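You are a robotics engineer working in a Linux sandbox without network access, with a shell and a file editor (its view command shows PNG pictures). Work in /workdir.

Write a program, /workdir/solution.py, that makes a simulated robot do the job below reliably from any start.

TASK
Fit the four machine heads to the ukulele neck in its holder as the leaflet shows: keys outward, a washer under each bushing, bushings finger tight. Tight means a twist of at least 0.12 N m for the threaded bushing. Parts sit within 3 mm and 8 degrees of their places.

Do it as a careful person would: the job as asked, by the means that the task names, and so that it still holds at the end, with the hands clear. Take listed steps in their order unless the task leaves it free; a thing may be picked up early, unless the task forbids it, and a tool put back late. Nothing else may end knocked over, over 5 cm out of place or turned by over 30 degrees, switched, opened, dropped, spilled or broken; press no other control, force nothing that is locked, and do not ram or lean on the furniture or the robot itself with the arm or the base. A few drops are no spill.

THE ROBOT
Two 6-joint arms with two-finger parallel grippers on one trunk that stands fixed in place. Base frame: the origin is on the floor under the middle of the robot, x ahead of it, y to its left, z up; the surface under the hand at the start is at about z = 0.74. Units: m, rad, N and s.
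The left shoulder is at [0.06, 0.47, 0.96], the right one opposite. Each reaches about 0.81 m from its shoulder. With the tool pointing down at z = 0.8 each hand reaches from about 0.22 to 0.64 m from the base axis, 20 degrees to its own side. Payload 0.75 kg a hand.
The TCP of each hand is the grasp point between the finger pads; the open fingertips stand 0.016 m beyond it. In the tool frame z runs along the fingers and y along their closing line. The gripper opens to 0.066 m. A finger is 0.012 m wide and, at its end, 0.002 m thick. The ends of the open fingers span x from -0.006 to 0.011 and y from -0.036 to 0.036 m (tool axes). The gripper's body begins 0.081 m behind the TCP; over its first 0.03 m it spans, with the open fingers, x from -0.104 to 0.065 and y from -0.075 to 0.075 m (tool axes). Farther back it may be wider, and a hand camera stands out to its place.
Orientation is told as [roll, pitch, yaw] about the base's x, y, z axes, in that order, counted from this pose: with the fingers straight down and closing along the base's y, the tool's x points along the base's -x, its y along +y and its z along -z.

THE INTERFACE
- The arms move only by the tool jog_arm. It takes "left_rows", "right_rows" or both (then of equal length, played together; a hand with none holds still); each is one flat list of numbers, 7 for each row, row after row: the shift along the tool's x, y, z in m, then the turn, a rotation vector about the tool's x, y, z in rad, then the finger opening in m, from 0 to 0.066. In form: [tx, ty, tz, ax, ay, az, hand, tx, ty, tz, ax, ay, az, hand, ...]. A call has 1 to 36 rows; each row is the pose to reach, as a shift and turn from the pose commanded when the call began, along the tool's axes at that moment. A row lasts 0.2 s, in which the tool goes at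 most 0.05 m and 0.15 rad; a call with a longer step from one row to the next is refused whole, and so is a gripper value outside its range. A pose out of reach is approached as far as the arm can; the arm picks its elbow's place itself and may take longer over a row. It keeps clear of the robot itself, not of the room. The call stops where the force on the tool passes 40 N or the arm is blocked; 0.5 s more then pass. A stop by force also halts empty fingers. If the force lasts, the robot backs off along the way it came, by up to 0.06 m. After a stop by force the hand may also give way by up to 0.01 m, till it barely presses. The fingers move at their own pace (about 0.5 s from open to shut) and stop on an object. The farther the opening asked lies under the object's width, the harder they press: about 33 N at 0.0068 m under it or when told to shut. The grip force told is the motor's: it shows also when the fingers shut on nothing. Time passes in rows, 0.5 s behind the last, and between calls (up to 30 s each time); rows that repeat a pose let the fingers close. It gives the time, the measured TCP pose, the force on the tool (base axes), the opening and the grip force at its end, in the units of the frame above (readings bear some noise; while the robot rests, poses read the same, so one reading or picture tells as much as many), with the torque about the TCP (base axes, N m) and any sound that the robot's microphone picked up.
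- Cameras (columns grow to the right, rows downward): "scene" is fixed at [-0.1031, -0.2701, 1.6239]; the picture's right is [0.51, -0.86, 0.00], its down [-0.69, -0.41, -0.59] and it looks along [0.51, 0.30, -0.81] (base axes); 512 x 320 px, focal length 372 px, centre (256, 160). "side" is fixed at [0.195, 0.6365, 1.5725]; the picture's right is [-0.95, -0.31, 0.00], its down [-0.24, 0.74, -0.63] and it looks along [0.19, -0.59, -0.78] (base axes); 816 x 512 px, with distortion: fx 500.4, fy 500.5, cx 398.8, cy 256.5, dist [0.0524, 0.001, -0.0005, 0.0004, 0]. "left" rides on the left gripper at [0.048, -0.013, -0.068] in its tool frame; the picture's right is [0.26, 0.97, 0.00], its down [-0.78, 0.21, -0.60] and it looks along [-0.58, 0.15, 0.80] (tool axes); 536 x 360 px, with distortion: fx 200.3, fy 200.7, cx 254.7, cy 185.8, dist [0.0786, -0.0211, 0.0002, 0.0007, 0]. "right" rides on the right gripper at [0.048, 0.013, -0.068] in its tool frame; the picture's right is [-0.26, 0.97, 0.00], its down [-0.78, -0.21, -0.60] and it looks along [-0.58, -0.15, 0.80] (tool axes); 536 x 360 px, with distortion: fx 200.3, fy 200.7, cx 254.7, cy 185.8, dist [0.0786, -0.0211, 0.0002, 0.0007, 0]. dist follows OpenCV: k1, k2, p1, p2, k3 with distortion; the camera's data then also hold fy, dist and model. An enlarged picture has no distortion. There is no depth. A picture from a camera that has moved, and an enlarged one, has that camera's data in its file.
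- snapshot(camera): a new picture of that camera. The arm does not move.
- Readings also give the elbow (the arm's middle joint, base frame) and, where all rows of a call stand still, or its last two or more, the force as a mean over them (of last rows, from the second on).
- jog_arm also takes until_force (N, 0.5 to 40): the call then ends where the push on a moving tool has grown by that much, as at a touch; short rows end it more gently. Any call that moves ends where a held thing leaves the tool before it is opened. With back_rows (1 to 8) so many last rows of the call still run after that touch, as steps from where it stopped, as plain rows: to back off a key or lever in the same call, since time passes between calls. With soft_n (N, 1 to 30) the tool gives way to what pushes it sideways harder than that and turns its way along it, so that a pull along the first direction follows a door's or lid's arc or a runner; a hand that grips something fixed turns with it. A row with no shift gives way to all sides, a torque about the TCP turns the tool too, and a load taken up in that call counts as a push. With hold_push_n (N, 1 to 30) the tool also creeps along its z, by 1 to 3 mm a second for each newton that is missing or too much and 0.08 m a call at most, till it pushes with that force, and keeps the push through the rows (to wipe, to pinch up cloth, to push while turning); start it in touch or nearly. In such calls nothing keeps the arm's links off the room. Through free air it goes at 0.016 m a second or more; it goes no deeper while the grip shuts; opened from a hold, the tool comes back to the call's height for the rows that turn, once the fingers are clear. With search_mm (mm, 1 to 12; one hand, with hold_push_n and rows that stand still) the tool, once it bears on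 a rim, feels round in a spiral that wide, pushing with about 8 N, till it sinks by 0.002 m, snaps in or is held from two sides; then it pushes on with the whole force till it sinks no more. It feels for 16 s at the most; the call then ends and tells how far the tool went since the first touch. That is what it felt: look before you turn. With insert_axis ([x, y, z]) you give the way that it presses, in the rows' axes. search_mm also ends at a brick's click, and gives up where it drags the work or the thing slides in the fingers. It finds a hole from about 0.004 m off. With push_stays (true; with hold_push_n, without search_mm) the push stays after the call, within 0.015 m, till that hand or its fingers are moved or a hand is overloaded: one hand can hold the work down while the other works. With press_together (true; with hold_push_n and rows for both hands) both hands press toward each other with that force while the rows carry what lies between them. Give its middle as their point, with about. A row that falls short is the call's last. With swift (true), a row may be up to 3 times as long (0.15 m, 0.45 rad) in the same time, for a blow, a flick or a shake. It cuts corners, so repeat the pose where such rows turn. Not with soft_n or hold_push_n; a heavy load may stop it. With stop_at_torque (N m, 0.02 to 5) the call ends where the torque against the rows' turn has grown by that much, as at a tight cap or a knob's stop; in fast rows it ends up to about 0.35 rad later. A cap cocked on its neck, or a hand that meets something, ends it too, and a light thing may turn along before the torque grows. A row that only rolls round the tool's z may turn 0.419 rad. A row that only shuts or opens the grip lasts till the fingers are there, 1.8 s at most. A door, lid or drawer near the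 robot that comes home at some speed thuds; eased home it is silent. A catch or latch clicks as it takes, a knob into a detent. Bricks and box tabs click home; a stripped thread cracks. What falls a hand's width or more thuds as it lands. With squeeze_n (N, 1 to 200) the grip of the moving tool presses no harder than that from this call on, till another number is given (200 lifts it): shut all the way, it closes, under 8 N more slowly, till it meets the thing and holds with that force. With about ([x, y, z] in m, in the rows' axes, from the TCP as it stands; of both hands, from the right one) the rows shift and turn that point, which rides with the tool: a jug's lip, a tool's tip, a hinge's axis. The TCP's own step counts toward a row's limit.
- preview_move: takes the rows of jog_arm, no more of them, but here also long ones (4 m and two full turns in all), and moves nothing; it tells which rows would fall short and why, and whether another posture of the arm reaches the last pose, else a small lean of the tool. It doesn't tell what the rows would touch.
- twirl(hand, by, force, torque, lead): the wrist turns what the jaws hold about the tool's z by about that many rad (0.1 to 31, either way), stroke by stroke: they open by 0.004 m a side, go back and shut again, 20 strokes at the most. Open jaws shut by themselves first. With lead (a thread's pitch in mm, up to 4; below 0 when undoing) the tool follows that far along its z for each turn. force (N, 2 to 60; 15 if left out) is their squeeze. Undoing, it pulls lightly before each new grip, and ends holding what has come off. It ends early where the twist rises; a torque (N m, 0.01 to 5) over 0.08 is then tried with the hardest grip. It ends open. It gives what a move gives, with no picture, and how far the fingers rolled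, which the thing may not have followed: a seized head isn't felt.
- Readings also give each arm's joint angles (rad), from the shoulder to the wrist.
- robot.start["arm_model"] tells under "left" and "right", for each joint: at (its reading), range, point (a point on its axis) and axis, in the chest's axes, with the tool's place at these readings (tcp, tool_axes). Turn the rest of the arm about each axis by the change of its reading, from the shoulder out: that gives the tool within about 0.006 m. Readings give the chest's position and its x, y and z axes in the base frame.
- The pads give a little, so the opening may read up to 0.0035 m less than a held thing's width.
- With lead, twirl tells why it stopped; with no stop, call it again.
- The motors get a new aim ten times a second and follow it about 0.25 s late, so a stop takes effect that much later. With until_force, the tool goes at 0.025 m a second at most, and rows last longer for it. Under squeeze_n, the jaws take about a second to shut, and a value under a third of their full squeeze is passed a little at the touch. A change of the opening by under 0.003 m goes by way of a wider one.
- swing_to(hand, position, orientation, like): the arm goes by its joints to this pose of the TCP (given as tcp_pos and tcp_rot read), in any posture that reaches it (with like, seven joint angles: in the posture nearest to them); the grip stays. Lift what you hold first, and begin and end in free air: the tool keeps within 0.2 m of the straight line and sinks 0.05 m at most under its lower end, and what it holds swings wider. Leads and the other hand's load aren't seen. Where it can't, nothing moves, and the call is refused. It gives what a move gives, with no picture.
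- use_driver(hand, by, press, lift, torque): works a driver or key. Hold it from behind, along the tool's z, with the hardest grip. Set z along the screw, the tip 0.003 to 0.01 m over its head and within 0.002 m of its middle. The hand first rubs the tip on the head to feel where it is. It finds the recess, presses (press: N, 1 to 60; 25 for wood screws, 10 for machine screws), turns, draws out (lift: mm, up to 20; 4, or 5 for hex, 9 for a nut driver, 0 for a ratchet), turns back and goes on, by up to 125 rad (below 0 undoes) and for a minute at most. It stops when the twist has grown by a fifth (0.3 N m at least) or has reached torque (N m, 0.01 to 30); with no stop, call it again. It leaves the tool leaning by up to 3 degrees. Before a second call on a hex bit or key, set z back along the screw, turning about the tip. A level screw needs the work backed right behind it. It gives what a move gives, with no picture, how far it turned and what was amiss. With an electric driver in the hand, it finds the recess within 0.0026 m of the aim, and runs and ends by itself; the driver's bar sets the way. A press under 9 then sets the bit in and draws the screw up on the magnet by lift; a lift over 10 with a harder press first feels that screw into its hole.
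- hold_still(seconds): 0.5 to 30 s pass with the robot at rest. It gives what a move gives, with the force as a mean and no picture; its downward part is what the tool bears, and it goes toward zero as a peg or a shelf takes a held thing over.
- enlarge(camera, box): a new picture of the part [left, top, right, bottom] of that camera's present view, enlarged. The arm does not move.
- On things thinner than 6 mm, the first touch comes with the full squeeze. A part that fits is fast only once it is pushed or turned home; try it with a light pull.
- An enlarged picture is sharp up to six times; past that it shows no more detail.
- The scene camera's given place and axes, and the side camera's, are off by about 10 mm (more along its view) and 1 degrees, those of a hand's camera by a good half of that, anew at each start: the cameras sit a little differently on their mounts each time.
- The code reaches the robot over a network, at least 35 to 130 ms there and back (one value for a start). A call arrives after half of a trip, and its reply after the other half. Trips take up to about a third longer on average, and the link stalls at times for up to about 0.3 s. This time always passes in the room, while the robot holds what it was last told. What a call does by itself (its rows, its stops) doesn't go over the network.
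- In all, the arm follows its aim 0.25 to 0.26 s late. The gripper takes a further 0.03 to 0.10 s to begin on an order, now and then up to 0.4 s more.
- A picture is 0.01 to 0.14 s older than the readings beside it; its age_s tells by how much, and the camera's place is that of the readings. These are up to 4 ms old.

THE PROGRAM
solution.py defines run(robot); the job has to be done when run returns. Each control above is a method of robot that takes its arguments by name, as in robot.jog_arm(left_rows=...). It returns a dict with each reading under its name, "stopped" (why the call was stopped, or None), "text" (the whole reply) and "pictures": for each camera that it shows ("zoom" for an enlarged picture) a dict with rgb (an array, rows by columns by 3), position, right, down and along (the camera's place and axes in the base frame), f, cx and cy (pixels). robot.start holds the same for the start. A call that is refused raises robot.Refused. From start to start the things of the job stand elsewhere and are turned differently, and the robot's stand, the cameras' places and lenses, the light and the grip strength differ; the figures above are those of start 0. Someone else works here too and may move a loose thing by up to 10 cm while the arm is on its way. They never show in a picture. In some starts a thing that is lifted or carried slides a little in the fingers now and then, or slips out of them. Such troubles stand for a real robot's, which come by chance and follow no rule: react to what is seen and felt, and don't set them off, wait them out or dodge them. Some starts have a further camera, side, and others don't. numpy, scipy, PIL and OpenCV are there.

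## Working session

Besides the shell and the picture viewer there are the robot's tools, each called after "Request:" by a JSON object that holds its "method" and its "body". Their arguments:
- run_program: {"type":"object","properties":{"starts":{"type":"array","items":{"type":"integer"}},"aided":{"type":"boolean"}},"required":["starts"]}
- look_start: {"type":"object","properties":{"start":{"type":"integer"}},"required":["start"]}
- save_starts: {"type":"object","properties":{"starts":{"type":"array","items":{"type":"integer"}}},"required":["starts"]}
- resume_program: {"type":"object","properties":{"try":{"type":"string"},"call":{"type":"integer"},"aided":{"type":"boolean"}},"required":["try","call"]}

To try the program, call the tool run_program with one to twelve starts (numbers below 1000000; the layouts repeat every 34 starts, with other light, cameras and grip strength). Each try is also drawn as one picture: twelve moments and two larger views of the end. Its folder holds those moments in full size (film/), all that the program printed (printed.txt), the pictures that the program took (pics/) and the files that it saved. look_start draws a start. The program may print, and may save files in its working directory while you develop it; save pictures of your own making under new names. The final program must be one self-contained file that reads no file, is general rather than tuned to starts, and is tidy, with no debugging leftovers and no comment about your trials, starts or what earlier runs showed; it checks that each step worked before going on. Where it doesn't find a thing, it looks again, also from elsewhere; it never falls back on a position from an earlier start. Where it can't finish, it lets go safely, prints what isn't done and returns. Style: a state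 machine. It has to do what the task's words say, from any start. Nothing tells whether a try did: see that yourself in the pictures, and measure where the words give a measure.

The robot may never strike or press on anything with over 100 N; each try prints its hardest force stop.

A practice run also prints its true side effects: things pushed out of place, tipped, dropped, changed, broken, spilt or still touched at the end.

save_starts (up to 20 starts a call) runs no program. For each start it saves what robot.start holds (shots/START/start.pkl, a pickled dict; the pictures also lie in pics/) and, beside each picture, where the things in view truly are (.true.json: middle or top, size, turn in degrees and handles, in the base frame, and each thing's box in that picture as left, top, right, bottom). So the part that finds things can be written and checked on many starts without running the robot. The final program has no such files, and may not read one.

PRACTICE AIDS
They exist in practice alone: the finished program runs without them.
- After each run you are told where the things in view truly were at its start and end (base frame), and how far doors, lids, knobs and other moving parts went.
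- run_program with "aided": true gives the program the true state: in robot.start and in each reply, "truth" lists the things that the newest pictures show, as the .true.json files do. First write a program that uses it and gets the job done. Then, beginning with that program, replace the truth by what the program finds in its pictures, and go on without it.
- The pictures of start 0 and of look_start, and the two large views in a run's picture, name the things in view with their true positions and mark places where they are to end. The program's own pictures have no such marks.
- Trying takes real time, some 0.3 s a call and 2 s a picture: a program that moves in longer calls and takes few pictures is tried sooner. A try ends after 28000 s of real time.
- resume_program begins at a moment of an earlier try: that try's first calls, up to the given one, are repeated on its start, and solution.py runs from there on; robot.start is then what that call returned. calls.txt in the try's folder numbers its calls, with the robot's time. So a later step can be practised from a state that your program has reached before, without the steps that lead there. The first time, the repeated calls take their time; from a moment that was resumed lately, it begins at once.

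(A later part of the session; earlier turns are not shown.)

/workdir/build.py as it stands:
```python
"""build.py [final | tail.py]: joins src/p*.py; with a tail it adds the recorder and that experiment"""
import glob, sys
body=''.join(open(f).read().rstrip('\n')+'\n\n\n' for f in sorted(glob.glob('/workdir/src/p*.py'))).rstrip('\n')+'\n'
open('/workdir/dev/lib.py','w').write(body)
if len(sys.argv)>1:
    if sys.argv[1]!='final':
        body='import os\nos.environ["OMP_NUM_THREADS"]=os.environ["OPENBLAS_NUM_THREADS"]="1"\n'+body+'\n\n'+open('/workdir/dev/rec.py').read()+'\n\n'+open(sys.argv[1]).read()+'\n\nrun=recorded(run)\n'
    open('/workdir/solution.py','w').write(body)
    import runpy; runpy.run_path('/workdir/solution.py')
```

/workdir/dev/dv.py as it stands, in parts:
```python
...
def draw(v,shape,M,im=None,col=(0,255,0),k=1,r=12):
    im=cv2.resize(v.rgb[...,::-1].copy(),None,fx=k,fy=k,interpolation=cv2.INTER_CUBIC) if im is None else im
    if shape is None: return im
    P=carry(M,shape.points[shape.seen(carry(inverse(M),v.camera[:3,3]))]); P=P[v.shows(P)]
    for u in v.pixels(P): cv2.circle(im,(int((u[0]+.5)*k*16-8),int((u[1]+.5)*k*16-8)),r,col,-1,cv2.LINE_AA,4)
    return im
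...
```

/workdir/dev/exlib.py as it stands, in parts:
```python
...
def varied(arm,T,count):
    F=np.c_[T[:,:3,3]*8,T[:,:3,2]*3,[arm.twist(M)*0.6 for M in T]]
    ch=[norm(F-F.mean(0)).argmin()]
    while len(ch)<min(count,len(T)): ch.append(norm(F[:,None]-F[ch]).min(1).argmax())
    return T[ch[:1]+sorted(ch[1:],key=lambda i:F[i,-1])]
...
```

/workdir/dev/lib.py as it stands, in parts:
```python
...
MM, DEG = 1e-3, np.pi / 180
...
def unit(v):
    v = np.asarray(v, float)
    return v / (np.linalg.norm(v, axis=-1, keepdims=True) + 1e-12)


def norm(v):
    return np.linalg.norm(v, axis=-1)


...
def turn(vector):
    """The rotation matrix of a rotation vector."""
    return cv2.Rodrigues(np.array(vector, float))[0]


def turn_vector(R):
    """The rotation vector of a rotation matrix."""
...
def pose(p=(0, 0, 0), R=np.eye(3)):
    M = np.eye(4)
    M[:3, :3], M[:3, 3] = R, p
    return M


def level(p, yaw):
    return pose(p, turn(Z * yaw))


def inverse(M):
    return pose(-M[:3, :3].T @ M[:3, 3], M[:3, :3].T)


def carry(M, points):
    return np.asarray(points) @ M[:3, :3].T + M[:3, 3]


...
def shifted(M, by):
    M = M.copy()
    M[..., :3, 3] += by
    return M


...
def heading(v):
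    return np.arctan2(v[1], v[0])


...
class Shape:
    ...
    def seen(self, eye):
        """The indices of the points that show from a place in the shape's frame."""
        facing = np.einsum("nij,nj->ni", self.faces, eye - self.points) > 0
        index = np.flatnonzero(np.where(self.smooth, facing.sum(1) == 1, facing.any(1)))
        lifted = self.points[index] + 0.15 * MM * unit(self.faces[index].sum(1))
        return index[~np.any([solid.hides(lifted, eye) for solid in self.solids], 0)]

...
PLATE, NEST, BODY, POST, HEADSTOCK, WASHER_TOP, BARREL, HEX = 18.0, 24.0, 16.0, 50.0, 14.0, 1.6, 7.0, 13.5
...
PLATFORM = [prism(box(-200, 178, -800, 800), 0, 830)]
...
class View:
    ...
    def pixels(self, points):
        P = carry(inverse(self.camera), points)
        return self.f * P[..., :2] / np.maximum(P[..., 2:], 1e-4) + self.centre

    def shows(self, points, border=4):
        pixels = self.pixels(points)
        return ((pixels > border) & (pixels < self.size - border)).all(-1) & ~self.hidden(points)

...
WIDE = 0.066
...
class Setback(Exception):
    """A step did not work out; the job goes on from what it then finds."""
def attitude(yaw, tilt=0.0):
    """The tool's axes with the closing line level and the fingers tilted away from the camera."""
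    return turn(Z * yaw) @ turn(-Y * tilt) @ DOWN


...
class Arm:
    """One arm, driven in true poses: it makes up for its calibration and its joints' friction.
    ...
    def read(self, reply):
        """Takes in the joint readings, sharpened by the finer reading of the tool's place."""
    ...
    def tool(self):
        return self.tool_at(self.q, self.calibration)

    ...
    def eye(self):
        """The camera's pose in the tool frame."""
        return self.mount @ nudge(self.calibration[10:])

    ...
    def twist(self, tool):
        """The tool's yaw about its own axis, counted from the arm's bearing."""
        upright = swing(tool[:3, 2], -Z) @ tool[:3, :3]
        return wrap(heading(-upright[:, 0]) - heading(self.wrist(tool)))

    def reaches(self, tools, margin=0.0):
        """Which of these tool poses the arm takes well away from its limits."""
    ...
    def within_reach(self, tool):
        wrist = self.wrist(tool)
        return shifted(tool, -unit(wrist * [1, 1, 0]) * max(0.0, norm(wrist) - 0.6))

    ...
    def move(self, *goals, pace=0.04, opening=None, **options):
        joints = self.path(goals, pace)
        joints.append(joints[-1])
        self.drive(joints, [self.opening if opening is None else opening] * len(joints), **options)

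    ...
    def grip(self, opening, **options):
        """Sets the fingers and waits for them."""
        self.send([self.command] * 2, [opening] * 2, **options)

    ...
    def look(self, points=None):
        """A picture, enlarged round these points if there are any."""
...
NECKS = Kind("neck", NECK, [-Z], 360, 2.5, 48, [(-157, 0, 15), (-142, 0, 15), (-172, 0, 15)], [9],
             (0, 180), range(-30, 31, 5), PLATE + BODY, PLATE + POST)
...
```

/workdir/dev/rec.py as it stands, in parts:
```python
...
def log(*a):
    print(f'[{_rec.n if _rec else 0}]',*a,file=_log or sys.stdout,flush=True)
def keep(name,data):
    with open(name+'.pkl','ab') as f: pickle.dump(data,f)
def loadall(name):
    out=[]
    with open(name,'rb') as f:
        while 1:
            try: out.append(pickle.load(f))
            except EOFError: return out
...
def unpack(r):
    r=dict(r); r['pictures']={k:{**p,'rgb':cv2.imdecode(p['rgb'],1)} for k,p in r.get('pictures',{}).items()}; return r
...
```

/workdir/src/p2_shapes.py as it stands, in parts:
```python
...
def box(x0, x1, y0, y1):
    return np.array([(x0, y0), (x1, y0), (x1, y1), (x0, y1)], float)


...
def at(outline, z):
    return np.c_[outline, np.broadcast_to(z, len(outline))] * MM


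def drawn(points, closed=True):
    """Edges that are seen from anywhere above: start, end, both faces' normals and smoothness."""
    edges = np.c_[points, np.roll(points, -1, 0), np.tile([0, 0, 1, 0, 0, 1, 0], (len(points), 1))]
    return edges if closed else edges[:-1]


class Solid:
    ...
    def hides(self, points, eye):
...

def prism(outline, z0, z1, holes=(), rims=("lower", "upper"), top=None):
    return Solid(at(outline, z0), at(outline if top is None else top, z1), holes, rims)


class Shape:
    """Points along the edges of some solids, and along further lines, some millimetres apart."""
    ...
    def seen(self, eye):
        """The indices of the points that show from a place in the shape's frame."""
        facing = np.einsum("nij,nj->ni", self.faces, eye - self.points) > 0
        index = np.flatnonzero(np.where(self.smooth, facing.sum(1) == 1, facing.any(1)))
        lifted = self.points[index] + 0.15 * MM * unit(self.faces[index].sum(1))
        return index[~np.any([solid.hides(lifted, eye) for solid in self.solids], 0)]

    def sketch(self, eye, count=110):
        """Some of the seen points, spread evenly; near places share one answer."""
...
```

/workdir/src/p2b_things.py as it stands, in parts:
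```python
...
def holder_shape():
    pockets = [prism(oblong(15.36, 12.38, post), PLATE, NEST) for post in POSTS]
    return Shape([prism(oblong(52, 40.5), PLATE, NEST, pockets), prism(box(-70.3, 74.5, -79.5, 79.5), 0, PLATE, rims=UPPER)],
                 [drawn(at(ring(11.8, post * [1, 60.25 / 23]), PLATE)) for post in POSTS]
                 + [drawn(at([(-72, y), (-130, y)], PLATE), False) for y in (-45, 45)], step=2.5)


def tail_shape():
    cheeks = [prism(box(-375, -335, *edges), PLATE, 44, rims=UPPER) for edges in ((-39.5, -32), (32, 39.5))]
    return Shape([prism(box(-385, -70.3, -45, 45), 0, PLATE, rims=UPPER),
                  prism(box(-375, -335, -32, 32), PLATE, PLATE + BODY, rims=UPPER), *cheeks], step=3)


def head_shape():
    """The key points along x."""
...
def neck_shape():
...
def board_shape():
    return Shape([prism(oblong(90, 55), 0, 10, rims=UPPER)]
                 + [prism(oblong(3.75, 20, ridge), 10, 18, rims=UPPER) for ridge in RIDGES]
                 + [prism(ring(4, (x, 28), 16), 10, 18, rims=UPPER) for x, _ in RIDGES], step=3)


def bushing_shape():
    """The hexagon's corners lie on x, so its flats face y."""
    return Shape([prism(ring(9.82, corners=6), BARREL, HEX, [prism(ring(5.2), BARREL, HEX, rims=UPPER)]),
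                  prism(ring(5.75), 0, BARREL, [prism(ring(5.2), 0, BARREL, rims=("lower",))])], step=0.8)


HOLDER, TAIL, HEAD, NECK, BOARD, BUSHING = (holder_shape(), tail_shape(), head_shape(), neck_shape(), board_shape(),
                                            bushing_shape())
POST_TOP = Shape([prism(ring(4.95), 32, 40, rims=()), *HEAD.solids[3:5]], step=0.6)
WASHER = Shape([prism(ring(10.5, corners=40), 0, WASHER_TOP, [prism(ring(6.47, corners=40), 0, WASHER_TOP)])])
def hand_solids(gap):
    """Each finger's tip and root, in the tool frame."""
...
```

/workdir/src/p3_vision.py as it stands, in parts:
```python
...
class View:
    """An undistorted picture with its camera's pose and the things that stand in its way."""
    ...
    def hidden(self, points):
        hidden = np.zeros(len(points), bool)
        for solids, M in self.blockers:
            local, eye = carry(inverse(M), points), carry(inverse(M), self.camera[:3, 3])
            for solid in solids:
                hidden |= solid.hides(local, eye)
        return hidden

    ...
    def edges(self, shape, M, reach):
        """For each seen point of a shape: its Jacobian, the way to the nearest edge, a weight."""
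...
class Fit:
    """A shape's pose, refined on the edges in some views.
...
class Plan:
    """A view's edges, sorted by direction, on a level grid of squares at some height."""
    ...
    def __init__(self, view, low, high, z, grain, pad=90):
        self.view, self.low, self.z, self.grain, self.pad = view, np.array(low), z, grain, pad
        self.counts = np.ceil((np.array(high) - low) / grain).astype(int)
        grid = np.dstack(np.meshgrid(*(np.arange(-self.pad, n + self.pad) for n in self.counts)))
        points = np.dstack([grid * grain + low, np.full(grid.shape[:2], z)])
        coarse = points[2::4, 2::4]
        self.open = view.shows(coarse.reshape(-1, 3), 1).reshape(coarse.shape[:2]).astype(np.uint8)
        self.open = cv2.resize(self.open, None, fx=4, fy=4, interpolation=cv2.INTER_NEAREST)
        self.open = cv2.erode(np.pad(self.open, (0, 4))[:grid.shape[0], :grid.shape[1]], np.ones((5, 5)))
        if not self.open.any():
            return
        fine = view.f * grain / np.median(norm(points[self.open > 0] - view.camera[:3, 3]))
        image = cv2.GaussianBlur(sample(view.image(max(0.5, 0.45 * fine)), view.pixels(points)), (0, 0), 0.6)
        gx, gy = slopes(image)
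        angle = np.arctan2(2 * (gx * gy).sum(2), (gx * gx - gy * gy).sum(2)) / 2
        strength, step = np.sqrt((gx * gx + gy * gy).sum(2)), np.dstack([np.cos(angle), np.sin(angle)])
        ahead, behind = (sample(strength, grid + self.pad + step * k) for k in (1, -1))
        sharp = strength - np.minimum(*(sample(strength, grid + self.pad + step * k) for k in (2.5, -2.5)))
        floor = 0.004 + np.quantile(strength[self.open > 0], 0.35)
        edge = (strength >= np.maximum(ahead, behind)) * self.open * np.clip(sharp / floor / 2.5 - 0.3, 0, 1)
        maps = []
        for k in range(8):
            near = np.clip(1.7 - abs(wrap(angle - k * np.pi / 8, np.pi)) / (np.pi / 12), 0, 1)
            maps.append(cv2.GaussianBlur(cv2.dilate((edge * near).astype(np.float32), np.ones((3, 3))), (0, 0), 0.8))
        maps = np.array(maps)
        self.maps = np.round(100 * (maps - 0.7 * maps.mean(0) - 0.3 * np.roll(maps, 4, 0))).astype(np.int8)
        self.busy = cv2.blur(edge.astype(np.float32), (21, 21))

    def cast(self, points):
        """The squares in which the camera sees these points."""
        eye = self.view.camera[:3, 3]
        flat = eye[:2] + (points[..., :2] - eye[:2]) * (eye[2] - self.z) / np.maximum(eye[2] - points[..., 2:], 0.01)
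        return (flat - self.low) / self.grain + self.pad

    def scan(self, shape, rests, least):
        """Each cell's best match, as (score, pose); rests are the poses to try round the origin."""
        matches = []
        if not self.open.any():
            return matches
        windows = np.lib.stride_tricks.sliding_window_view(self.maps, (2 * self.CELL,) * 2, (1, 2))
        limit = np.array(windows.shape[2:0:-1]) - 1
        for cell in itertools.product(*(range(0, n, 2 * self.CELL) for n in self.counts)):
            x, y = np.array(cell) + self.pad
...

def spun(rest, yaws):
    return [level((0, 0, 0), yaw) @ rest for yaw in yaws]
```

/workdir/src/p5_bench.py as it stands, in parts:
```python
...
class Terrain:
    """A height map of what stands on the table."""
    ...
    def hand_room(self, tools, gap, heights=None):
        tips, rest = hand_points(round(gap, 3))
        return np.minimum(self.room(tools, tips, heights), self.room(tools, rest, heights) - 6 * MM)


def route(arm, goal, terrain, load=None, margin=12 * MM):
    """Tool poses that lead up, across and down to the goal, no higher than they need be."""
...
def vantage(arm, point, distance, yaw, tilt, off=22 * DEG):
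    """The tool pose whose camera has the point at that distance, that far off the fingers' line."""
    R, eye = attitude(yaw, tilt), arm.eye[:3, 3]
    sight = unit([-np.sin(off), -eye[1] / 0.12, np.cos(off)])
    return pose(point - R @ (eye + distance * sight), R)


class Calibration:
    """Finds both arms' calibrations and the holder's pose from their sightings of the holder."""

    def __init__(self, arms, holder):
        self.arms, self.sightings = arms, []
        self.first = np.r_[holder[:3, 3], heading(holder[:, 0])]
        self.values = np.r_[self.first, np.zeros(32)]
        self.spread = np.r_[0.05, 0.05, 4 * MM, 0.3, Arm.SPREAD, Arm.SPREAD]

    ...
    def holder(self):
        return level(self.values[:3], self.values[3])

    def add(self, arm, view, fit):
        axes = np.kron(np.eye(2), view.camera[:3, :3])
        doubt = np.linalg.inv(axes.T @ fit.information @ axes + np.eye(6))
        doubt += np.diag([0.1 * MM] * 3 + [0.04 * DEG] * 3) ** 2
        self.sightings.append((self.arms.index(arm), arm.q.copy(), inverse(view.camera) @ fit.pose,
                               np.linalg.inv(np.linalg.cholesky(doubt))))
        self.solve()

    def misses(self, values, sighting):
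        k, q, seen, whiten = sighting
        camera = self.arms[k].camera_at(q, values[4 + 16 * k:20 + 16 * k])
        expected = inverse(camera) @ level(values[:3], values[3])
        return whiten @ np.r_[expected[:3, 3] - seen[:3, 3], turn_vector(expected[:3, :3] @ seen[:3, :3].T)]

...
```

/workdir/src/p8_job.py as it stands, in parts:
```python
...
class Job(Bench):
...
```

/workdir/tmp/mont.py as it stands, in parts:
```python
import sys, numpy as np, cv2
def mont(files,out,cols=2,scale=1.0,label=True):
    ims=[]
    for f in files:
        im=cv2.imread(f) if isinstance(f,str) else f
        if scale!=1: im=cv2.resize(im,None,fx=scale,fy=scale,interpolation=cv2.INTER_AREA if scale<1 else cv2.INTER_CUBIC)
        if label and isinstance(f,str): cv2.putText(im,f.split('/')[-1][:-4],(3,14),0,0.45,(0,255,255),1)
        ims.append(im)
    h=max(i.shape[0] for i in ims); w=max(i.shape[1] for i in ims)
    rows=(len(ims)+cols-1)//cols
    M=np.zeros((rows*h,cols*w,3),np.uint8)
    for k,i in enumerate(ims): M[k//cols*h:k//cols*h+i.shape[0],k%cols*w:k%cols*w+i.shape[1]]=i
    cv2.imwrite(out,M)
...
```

View /workdir/tmp/a.png

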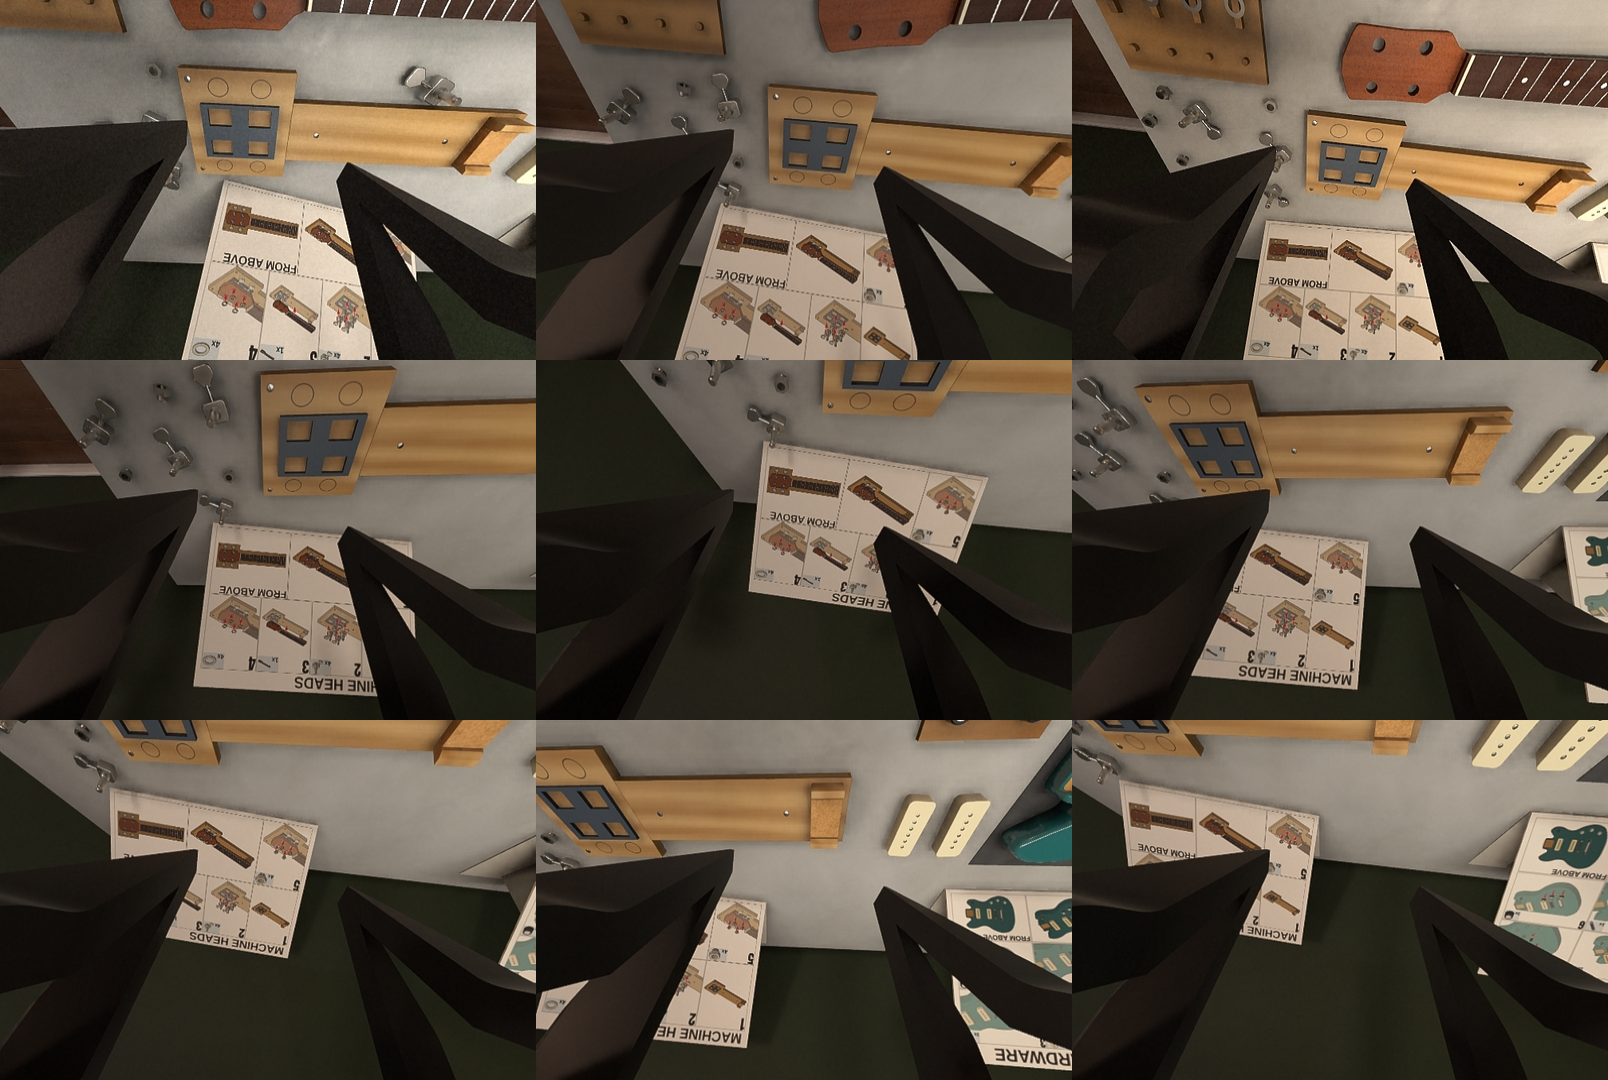

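```bash
cd /workdir && python3 - <<'E'
import re
p='src/p2b_things.py'; s=open(p).read()
s=s.replace('''HOLDER, TAIL, HEAD, NECK, BOARD, BUSHING = (holder_shape(), tail_shape(), head_shape(), neck_shape(), board_shape(),
                                            bushing_shape())
''','''def leaflet_shape():
    """The lower half of the leaning card with its print, from the middle of its foot; it leans along y."""
    lines = [[(-211, 140), (-211, 0), (211, 0), (211, 140)], [(-202, 139.5), (202, 139.5)],
             *([(x, 7), (x, 139.5)] for x in (-101, 51)),
             [(152, 52), (57, 52), (57, 79), (152, 79), (152, 89), (196, 89), (196, 40), (152, 40)]]
    return Shape([], [drawn(at(line, 0) @ turn(X * 60 * DEG).T, False) for line in lines], step=6)


HOLDER, TAIL, HEAD, NECK = holder_shape(), tail_shape(), head_shape(), neck_shape()
BOARD, BUSHING, LEAFLET = board_shape(), bushing_shape(), leaflet_shape()
LEAFLET_STEPS = [prism(box(-215, 215, y - 3, 195), 0, (y + 8) * np.tan(60 * DEG)) for y in range(0, 150, 8)]
''')
open(p,'w').write(s)
p='src/p2_shapes.py'; s=open(p).read()
s=s.replace('''        return index[~np.any([solid.hides(lifted, eye) for solid in self.solids], 0)]''','''        return index[~hidden_by(self.solids, lifted, eye)]''')
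s=s.replace('''def prism(outline,''','''def hidden_by(solids, points, eye):
    hidden = np.zeros(len(points), bool)
    for solid in solids:
        hidden |= solid.hides(points, eye)
    return hidden


def prism(outline,''')
open(p,'w').write(s)
p='src/p3_vision.py'; s=open(p).read()
s=s.replace('''            local, eye = carry(inverse(M), points), carry(inverse(M), self.camera[:3, 3])
            for solid in solids:
                hidden |= solid.hides(local, eye)
''','''            hidden |= hidden_by(solids, carry(inverse(M), points), carry(inverse(M), self.camera[:3, 3]))
''')
a=s.index('    def scan(self'); b=s.index('def spun')
s=s[:a]+'''    def trace(self, shape, M, shifts=0):
        """The squares and the directions of a shape's seen edges."""
        index = shape.sketch((self.view.camera[:3, 3] - M[:3, 3]) @ M[:3, :3])
        points = carry(M, shape.points[index]) + shifts
        squares = self.cast(points)
        along = self.cast(points + 1e-4 * shape.tangents[index] @ M[:3, :3].T) - squares
        bins = np.round(np.arctan2(along[..., 1], along[..., 0]) * 8 / np.pi + 4).astype(int) % 8
        return np.round(squares).astype(int), bins

    def best(self, shape, rests, shifts):
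        """The best match of a tall shape, whose looks change too much from place to place for a scan."""
        matches = []
        for rest in rests:
            squares, bins = self.trace(shape, rest, shifts[:, None])
            squares = np.clip(squares, 0, np.array(self.maps.shape[:0:-1]) - 1)
            scores = self.maps[bins, squares[..., 1], squares[..., 0]].mean(1) / 65
            matches.append((scores.max(), shifted(rest, shifts[scores.argmax()])))
        return max(matches, key=lambda match: match[0])

    def scan(self, shape, rests, least):
        """Each cell's best match, as (score, pose); rests are the poses to try round the origin."""
        matches = []
        windows = np.lib.stride_tricks.sliding_window_view(self.maps, (2 * self.CELL,) * 2, (1, 2))
        limit = np.array(windows.shape[2:0:-1]) - 1
        for cell in itertools.product(*(range(0, n, 2 * self.CELL) for n in self.counts)):
            x, y = np.array(cell) + self.pad
            region = np.s_[y:y + 2 * self.CELL, x:x + 2 * self.CELL]
            if shape.size < self.CELL * 2 * self.grain and (self.busy[region] * self.open[region]).max() < 0.025:
                continue
            middle = np.r_[(np.array(cell) + self.CELL) * self.grain + self.low, 0]
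            best = least, None
            for rest in rests:
                M = shifted(rest, middle)
                squares, bins = self.trace(shape, M)
                corner = np.clip(squares - self.CELL, 0, limit)
                scores = windows[bins, corner[:, 1], corner[:, 0]].sum(0, dtype=np.int16)
                row, column = divmod(scores.argmax(), 2 * self.CELL)
                score = scores[row, column] / 65 / len(bins)
                if score > best[0]:
                    best = score, shifted(M, np.array([column - self.CELL, row - self.CELL, 0]) * self.grain)
            if best[1] is not None:
                matches.append(best)
        return sorted(matches, key=lambda match: -match[0])


'''+s[b:]
s=s.replace('''        if not self.open.any():
            return
        fine''','''        if not self.open.any():
            self.maps, self.busy = np.zeros((8, *self.open.shape), np.int8), self.open
            return
        fine''')
open(p,'w').write(s)
E
cat > tmp/s5.py <<'E'
exec(open('dev/dv.py').read())
ims=[]
for d in ['runs/018_start0','runs/009_start3','runs/009_start15']:
    L=loadall(d+'/rec.pkl'); i=[j for j,(n,k,r) in enumerate(L) if n=='enlarge'][0]
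    class R: start=unpack(L[0][2])
    arm=Arm(R,'left'); arm.read(L[i-1][2]); p=unpack(L[i][2])['pictures']['zoom']
    v=View(p,arm.tool@arm.eye,[(hand_solids(arm.gap),arm.tool)])
    t=time.time(); m=Plan(v,(0.3,-0.25),(0.7,0.25),0.764,2.5*MM).scan(HOLDER,spun(pose((0,0,.74)),np.arange(-130,-50,4)*DEG),0.1)
    f=Fit([v],HOLDER,m[0][1],[0.02]*3+[0.1]*3,[8,6,6,5,5,4,4,3,3,2,2]); H=level((*f.pose[:2,3],.74),heading(f.pose[:,0])); v.camera=H@inverse(f.pose)@v.camera; v.blockers[0]=(v.blockers[0][0],v.camera@inverse(arm.eye))
    print(m[0][0],f.quality,H[:3,3],time.time()-t); t=time.time()
    P=Plan(v,(0.45,-0.5),(1.2,0.9),0.74,4*MM,4)
    shifts=np.mgrid[0.05:0.3:0.007,-0.15:0.35:0.01,0:1].reshape(3,-1).T
    sc,M=P.best(LEAFLET,[level(H[:3,3],y) for y in np.arange(-125,-54,2)*DEG],shifts)
    g=Fit([v],LEAFLET,M,[.01,.01,.003,.01,.01,.03],[10,8,6,5,4]); print(sc,g.quality,carry(g.pose,[0,.0965,0]),heading(g.pose[:,0])/DEG,time.time()-t)
    ims.append(draw(v,LEAFLET,g.pose,draw(v,HOLDER,H)))
cv2.imwrite('tmp/a.png',np.hstack(ims))
E
python3 tmp/s5.py
```

```text
0.9616783216783216 0.6938444136034624 [0.45 0.03 0.74] 0.2793726921081543
0.4886713286713286 0.9326266412923886 [0.7  0.18 0.74] -103.67166525769547 0.43099284172058105
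0.8465734265734266 0.6434839634910907 [0.47 0.09 0.74] 0.1721043586730957
0.657902097902098 0.9038163974687414 [0.75 0.1  0.74] -98.0444461603267 0.4226412773132324
0.8387412587412587 0.6197273017393599 [0.51 0.09 0.74] 0.15020179748535156
0.7832167832167832 0.8639523175439862 [0.81 0.12 0.74] -91.37093294636826 0.42087888717651367
```

View /workdir/tmp/a.png

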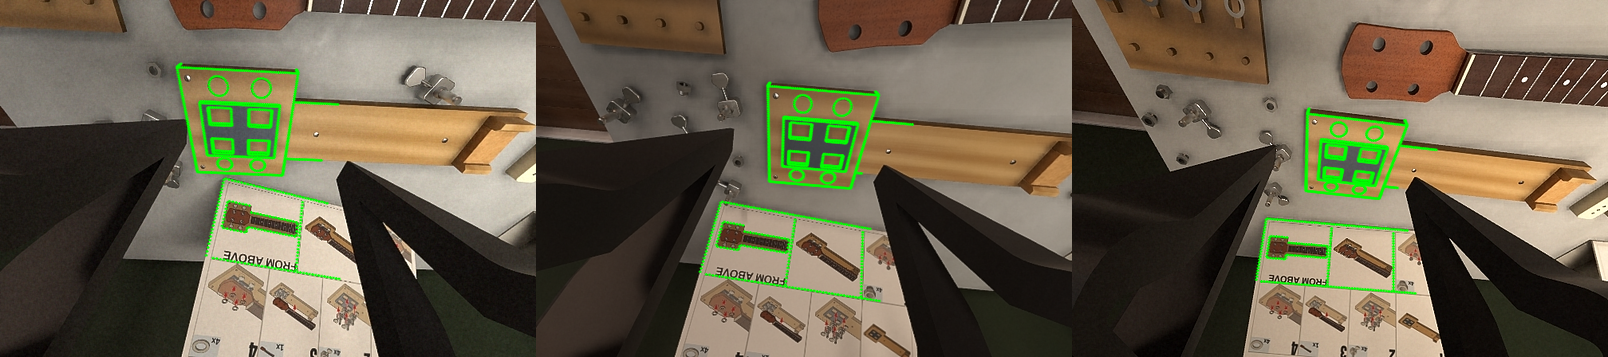

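```bash
cd /workdir && cp -r src src_ctx4 && cat > src/p7_bench.py <<'E'
# ---------------------------------------------------------------------------------------------
# The bench: both arms, and what is known of the things on it
# ---------------------------------------------------------------------------------------------

TABLE, CLUTTER = 0.74, 55 * MM
TILE = np.array([0.2, 0.26])


def around(radius):
    return np.array(list(itertools.product((-1, 1), (-1, 1), (0, 0.6)))) * radius


class Bench:
    def __init__(self, robot):
        self.arms = [Arm(robot, "left"), Arm(robot, "right")]
        self.out, self.parts = set(self.arms), []
        self.holder = self.leaflet = self.board = None

    def loose(self, kind):
        return [part for part in self.parts if part.kind is kind and part.post is None]

    def fitted(self, kind, post=0):
        return next((part for part in self.parts if part.kind is kind and part.post == post), None)

    def fixtures(self):
        bodies = [(PLATFORM, np.eye(4)), (HOLDER.solids + TAIL.solids, self.holder), (LEAFLET_STEPS, self.leaflet),
                  (BOARD.solids, self.board)]
        return [body for body in bodies if body[1] is not None]

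    def terrain(self, *without, blind=False):
        """The height map; where things may lie unseen, it is as high as they are all over."""
        without += tuple(arm.part for arm in self.arms)
        bodies = [part.body for part in self.parts if part not in without]
        return Terrain(self.holder[2, 3] + CLUTTER * blind, bodies + self.fixtures())

    def travel(self, arm, goal, blind=False):
        load = carry(arm.held, arm.part.kind.shape.points[::5]) if arm.part else None
        margin = 25 * MM if blind or arm.part and arm.part.kind is NECKS else 12 * MM
        arm.move(*route(arm, goal, self.terrain(blind=blind), load, margin))

    def park(self, arm):
        if arm in self.out:
            rest = pose((0.3, 0.45 * arm.sign, 1.0), attitude(-0.2 * arm.sign))
            arm.move(arm.within_reach(shifted(arm.tool, Z * max(0.0, 0.95 - arm.tool[2, 3]))), rest)
            self.out.remove(arm)

    def use(self, arm):
        for other in self.arms:
            if other is not arm:
                self.park(other)
        self.out.add(arm)

    def vantages(self, arm, point, distances, offs, yaws, tilts):
        """The tool poses from which an arm can safely look at a point."""
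        bearing = heading(point - arm.chain.shoulder)
        tools = np.array([vantage(arm, point, distance, bearing + yaw * DEG, tilt * DEG, off * DEG)
                          for distance, off, yaw, tilt in itertools.product(distances, offs, yaws, tilts)])
        return tools[arm.reaches(tools, 0.005) & (self.terrain(blind=True).hand_room(tools, WIDE) > 25 * MM)]

    # Finding the holder and the leaflet, and calibrating the arms on the holder

    def sight_holder(self, arm, guess, rough):
        view = arm.look(carry(guess, HOLDER.solids[1].corners * (1.7 if rough else 1.05)))
        (x, y, z), yaws = guess[:3, 3], heading(guess[:, 0]) + np.arange(-12, 13, 3) * DEG
        rests = [M for rise in ((-0.012, 0, 0.012) if rough else (0,)) for M in spun(pose(Z * (z + rise)), yaws)]
        matches = Plan(view, (x - 0.05, y - 0.05), (x + 0.05, y + 0.05), z + NEST * MM, 2.5 * MM).scan(HOLDER, rests, 0.1)
        return view, Fit([view], HOLDER, matches[0][1] if matches else guess, [0.02] * 3 + [0.1] * 3,
                         [8, 6, 6, 5, 5, 4, 4, 3, 3, 2, 1.5, 1, 0.7, 0.7])

    def sight_leaflet(self, arm):
        view = arm.look(self.holder[:3, 3] + np.vstack([at(box(60, 350, -250, 450), z) for z in (0, 120)]))
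        shifts = np.mgrid[0.05:0.3:0.007, -0.2:0.35:0.01, 0:1].reshape(3, -1).T
        plane = Plan(view, (0.4, -0.6), (1.2, 0.9), self.holder[2, 3], 4 * MM, 4)
        _, match = plane.best(LEAFLET, [level(self.holder[:3, 3], yaw * DEG) for yaw in range(-130, -49, 2)], shifts)
        return Fit([view], LEAFLET, match, [0.01, 0.01, 0.003, 0.01, 0.01, 0.03], [10, 8, 6, 5, 4])

    def find_holder(self):
        """Looks for the holder and the leaflet from on high; returns the calibration that this begins."""
        arm = self.arms[0]
        self.use(arm)
        for x, y in ((0.48, 0.06), (0.48, 0.2), (0.48, -0.08), (0.4, 0.06)):
            arm.move(vantage(arm, np.array([x, y, TABLE]), 0.35, -0.2, 10 * DEG, 21 * DEG), opening=WIDE)
            plane = Plan(arm.look(), (0.25, -0.3), (0.7, 0.35), TABLE + NEST * MM, 2.5 * MM)
            for _, match in plane.scan(HOLDER, spun(pose(Z * TABLE), np.arange(-138, -41, 4) * DEG), 0.3)[:1]:
                view, fit = self.sight_holder(arm, match, True)
                log('holder', round(_, 2), round(fit.quality, 2), fmt(fit.pose))  #dev
                if fit.quality > 0.5:
                    calibration = Calibration(self.arms, match)
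                    calibration.add(arm, view, fit)
                    self.holder = calibration.holder
                    leaflet = self.sight_leaflet(arm)
                    log('leaflet', round(leaflet.quality, 2), round(leaflet.length, 2), fmt(leaflet.pose))  #dev
                    if leaflet.quality > 0.6 and leaflet.length > 0.5:
                        self.leaflet = level((*leaflet.pose[:2, 3], TABLE), heading(leaflet.pose[:, 0]))
                        return calibration
        raise Setback("the holder and its leaflet weren't found")

    def calibrate(self):
        calibration = self.find_holder()
        beside = inverse(self.holder) @ self.leaflet
        for arm in self.arms:
            self.use(arm)
            arm.grip(WIDE)
            tools = self.vantages(arm, self.holder[:3, 3] + Z * NEST * MM, (0.17, 0.22, 0.28), (14, 24),
                                  range(-140, 141, 20), (-15, 0, 15, 30, 42))
            good = 0
            for tool in varied(arm, tools, 6) + varied(arm, tools[1::2], 4):
                self.travel(arm, tool, blind=True)
                view, fit = self.sight_holder(arm, self.holder, good < 2)
                log(arm.side, 'q %.2f len %.2f' % (fit.quality, fit.length), fmt(inverse(self.holder) @ fit.pose))  #dev
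                if fit.quality > 0.5 and fit.length > 0.5:
                    calibration.add(arm, view, fit)
                    self.holder, self.leaflet = calibration.holder, calibration.holder @ beside
                    good += 1
                if good == 6:
                    break
            if good < 4:
                raise Setback(f"the {arm.side} hand's camera doesn't see the holder well")
        log('chi', [round(float(norm(calibration.misses(calibration.values, s))), 1) for s in calibration.sightings], fmt(self.holder), fmt(self.leaflet))  #dev

    # Finding the loose things

    def tiles(self, shift):
        """The corners of the patches of table to look at, there and back, without those under the leaflet."""
        for column in range(3):
            for row in range(3)[::-1 if column % 2 else 1]:
                low = np.array([0.18, -0.39]) + TILE * [row, column] + shift
                tile = np.c_[low + TILE * box(0, 1, 0, 1), np.full(4, self.holder[2, 3])]
                if (carry(inverse(self.leaflet), tile)[:, 1] < 0).any() or column == 0:
                    yield tile

    def watch(self, point, slant):
        """Takes a camera high over a point, as nearly as it can at that slant; returns its arm."""
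        for arm in self.arms[::-1 if point[1] < 0.1 else 1]:
            tools = self.vantages(arm, point, (0.32,), (10,), range(-60, 61, 15), range(-20, 50, 5))
            if len(tools):
                sights = unit(point - (tools @ arm.eye)[:, :3, 3])
                cost = abs(np.arccos(-sights[:, 2]) - slant) + 0.1 * tools[:, 0, 0]
                self.use(arm)
                if arm.opening < WIDE:
                    arm.grip(WIDE)
                self.travel(arm, tools[cost.argmin()], blind=True)
                return arm
        return None

    def find(self, view, part, within):
        """The fit of a part that lies as it did, near where it did."""
        kind, (x, y, z) = part.kind, part.pose[:3, 3]
        yaws = np.arange(-4, 5) * (0.5 if kind is NECKS else 3) * DEG
        plane = Plan(view, (x - within, y - within), (x + within, y + within), carry(part.pose, kind.shape.middle)[2], kind.grain,
                     200 if kind is NECKS else 90)
        matches = plane.scan(kind.shape, spun(pose(Z * z, part.pose[:3, :3]), yaws), 0.1)
        fits = [Fit([view], kind.shape, M, [2 * MM, 2 * MM, 1.5 * MM, 0.004, 0.004, 0.1],
                    np.array([2, 1.5, 1.2, 1, 0.7]).clip(0.7) * kind.grain / MM) for _, M in matches[:2]]
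        return max(fits, key=lambda fit: fit.quality)
E
python3 - <<'E'
p='/workdir/src/p5_bench.py'; s=open(p).read()
s=s.replace('''class Calibration:''','''def varied(arm, tools, count):
    """The most central of some tool poses, and then those that differ most, in a handy order."""
    if not len(tools):
        return []
    traits = np.c_[tools[:, :3, 3] * 8, tools[:, :3, 2] * 3, [arm.twist(M) * 0.6 for M in tools]]
    chosen = [norm(traits - traits.mean(0)).argmin()]
    while len(chosen) < min(count, len(tools)):
        chosen.append(norm(traits[:, None] - traits[chosen]).min(1).argmax())
    return list(tools[chosen[:1] + sorted(chosen[1:], key=lambda i: traits[i, -1])])


class Calibration:''')
open(p,'w').write(s)
p='/workdir/src/p8_job.py'; s=open(p).read().replace('ring3','around'); open(p,'w').write(s)
E
cat > dev/util.py <<'E'
def fmt(M): return '%s mm %s deg'%(np.round(M[:3,3]*1000,2),np.round(turn_vector(M[:3,:3])/DEG,2))
def snap(name,v,*pairs):
    im=v.rgb[...,::-1].copy()
    for (shape,M),col in zip(pairs,itertools.cycle(((0,255,0),(0,0,255),(255,200,0),(255,0,255)))):
        P=carry(M,shape.points[shape.seen(carry(inverse(M),v.camera[:3,3]))]); P=P[v.shows(P)]
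        for u in v.pixels(P): cv2.circle(im,(int(u[0]*16),int(u[1]*16)),10,col,-1,cv2.LINE_AA,4)
    cv2.imwrite('v%03d_%s.jpg'%(_rec.n,name),im)
def shot(arm,tag,pts=None,**more):
    v=arm.look(pts); keep('views',dict(tag=tag,side=arm.side,pic=dict(rgb=cv2.imencode('.png',v.rgb)[1],f=v.f,cx=v.centre[0]+.5,cy=v.centre[1]+.5),camera=v.camera,tool=arm.tool,gap=arm.gap,q=arm.q,n=_rec.n,**more)); return v
E
cat dev/util.py >> dev/rec.py
cat > dev/e12.py <<'E'
def run(robot):
    job=Job(robot); job.calibrate()
    for k,tile in enumerate(job.tiles(0)):
        arm=job.watch(tile.mean(0),12*DEG)
        if arm is None: log('no vantage',tile.mean(0)); continue
        log('tile',tile.mean(0),arm.side,(arm.tool@arm.eye)[:3,3],robot.last['time'])
        more=dict(tile=tile,holder=job.holder,leaflet=job.leaflet)
        if tile[0,0]<0.25: shot(arm,'wide',**more)
        shot(arm,'tile',np.vstack([tile+(tile-tile.mean(0))*0.25+Z*z for z in (0,0.04)]),**more)
    for a in job.arms: job.park(a)
E
python3 build.py dev/e12.py
```

```text
(no output)
```

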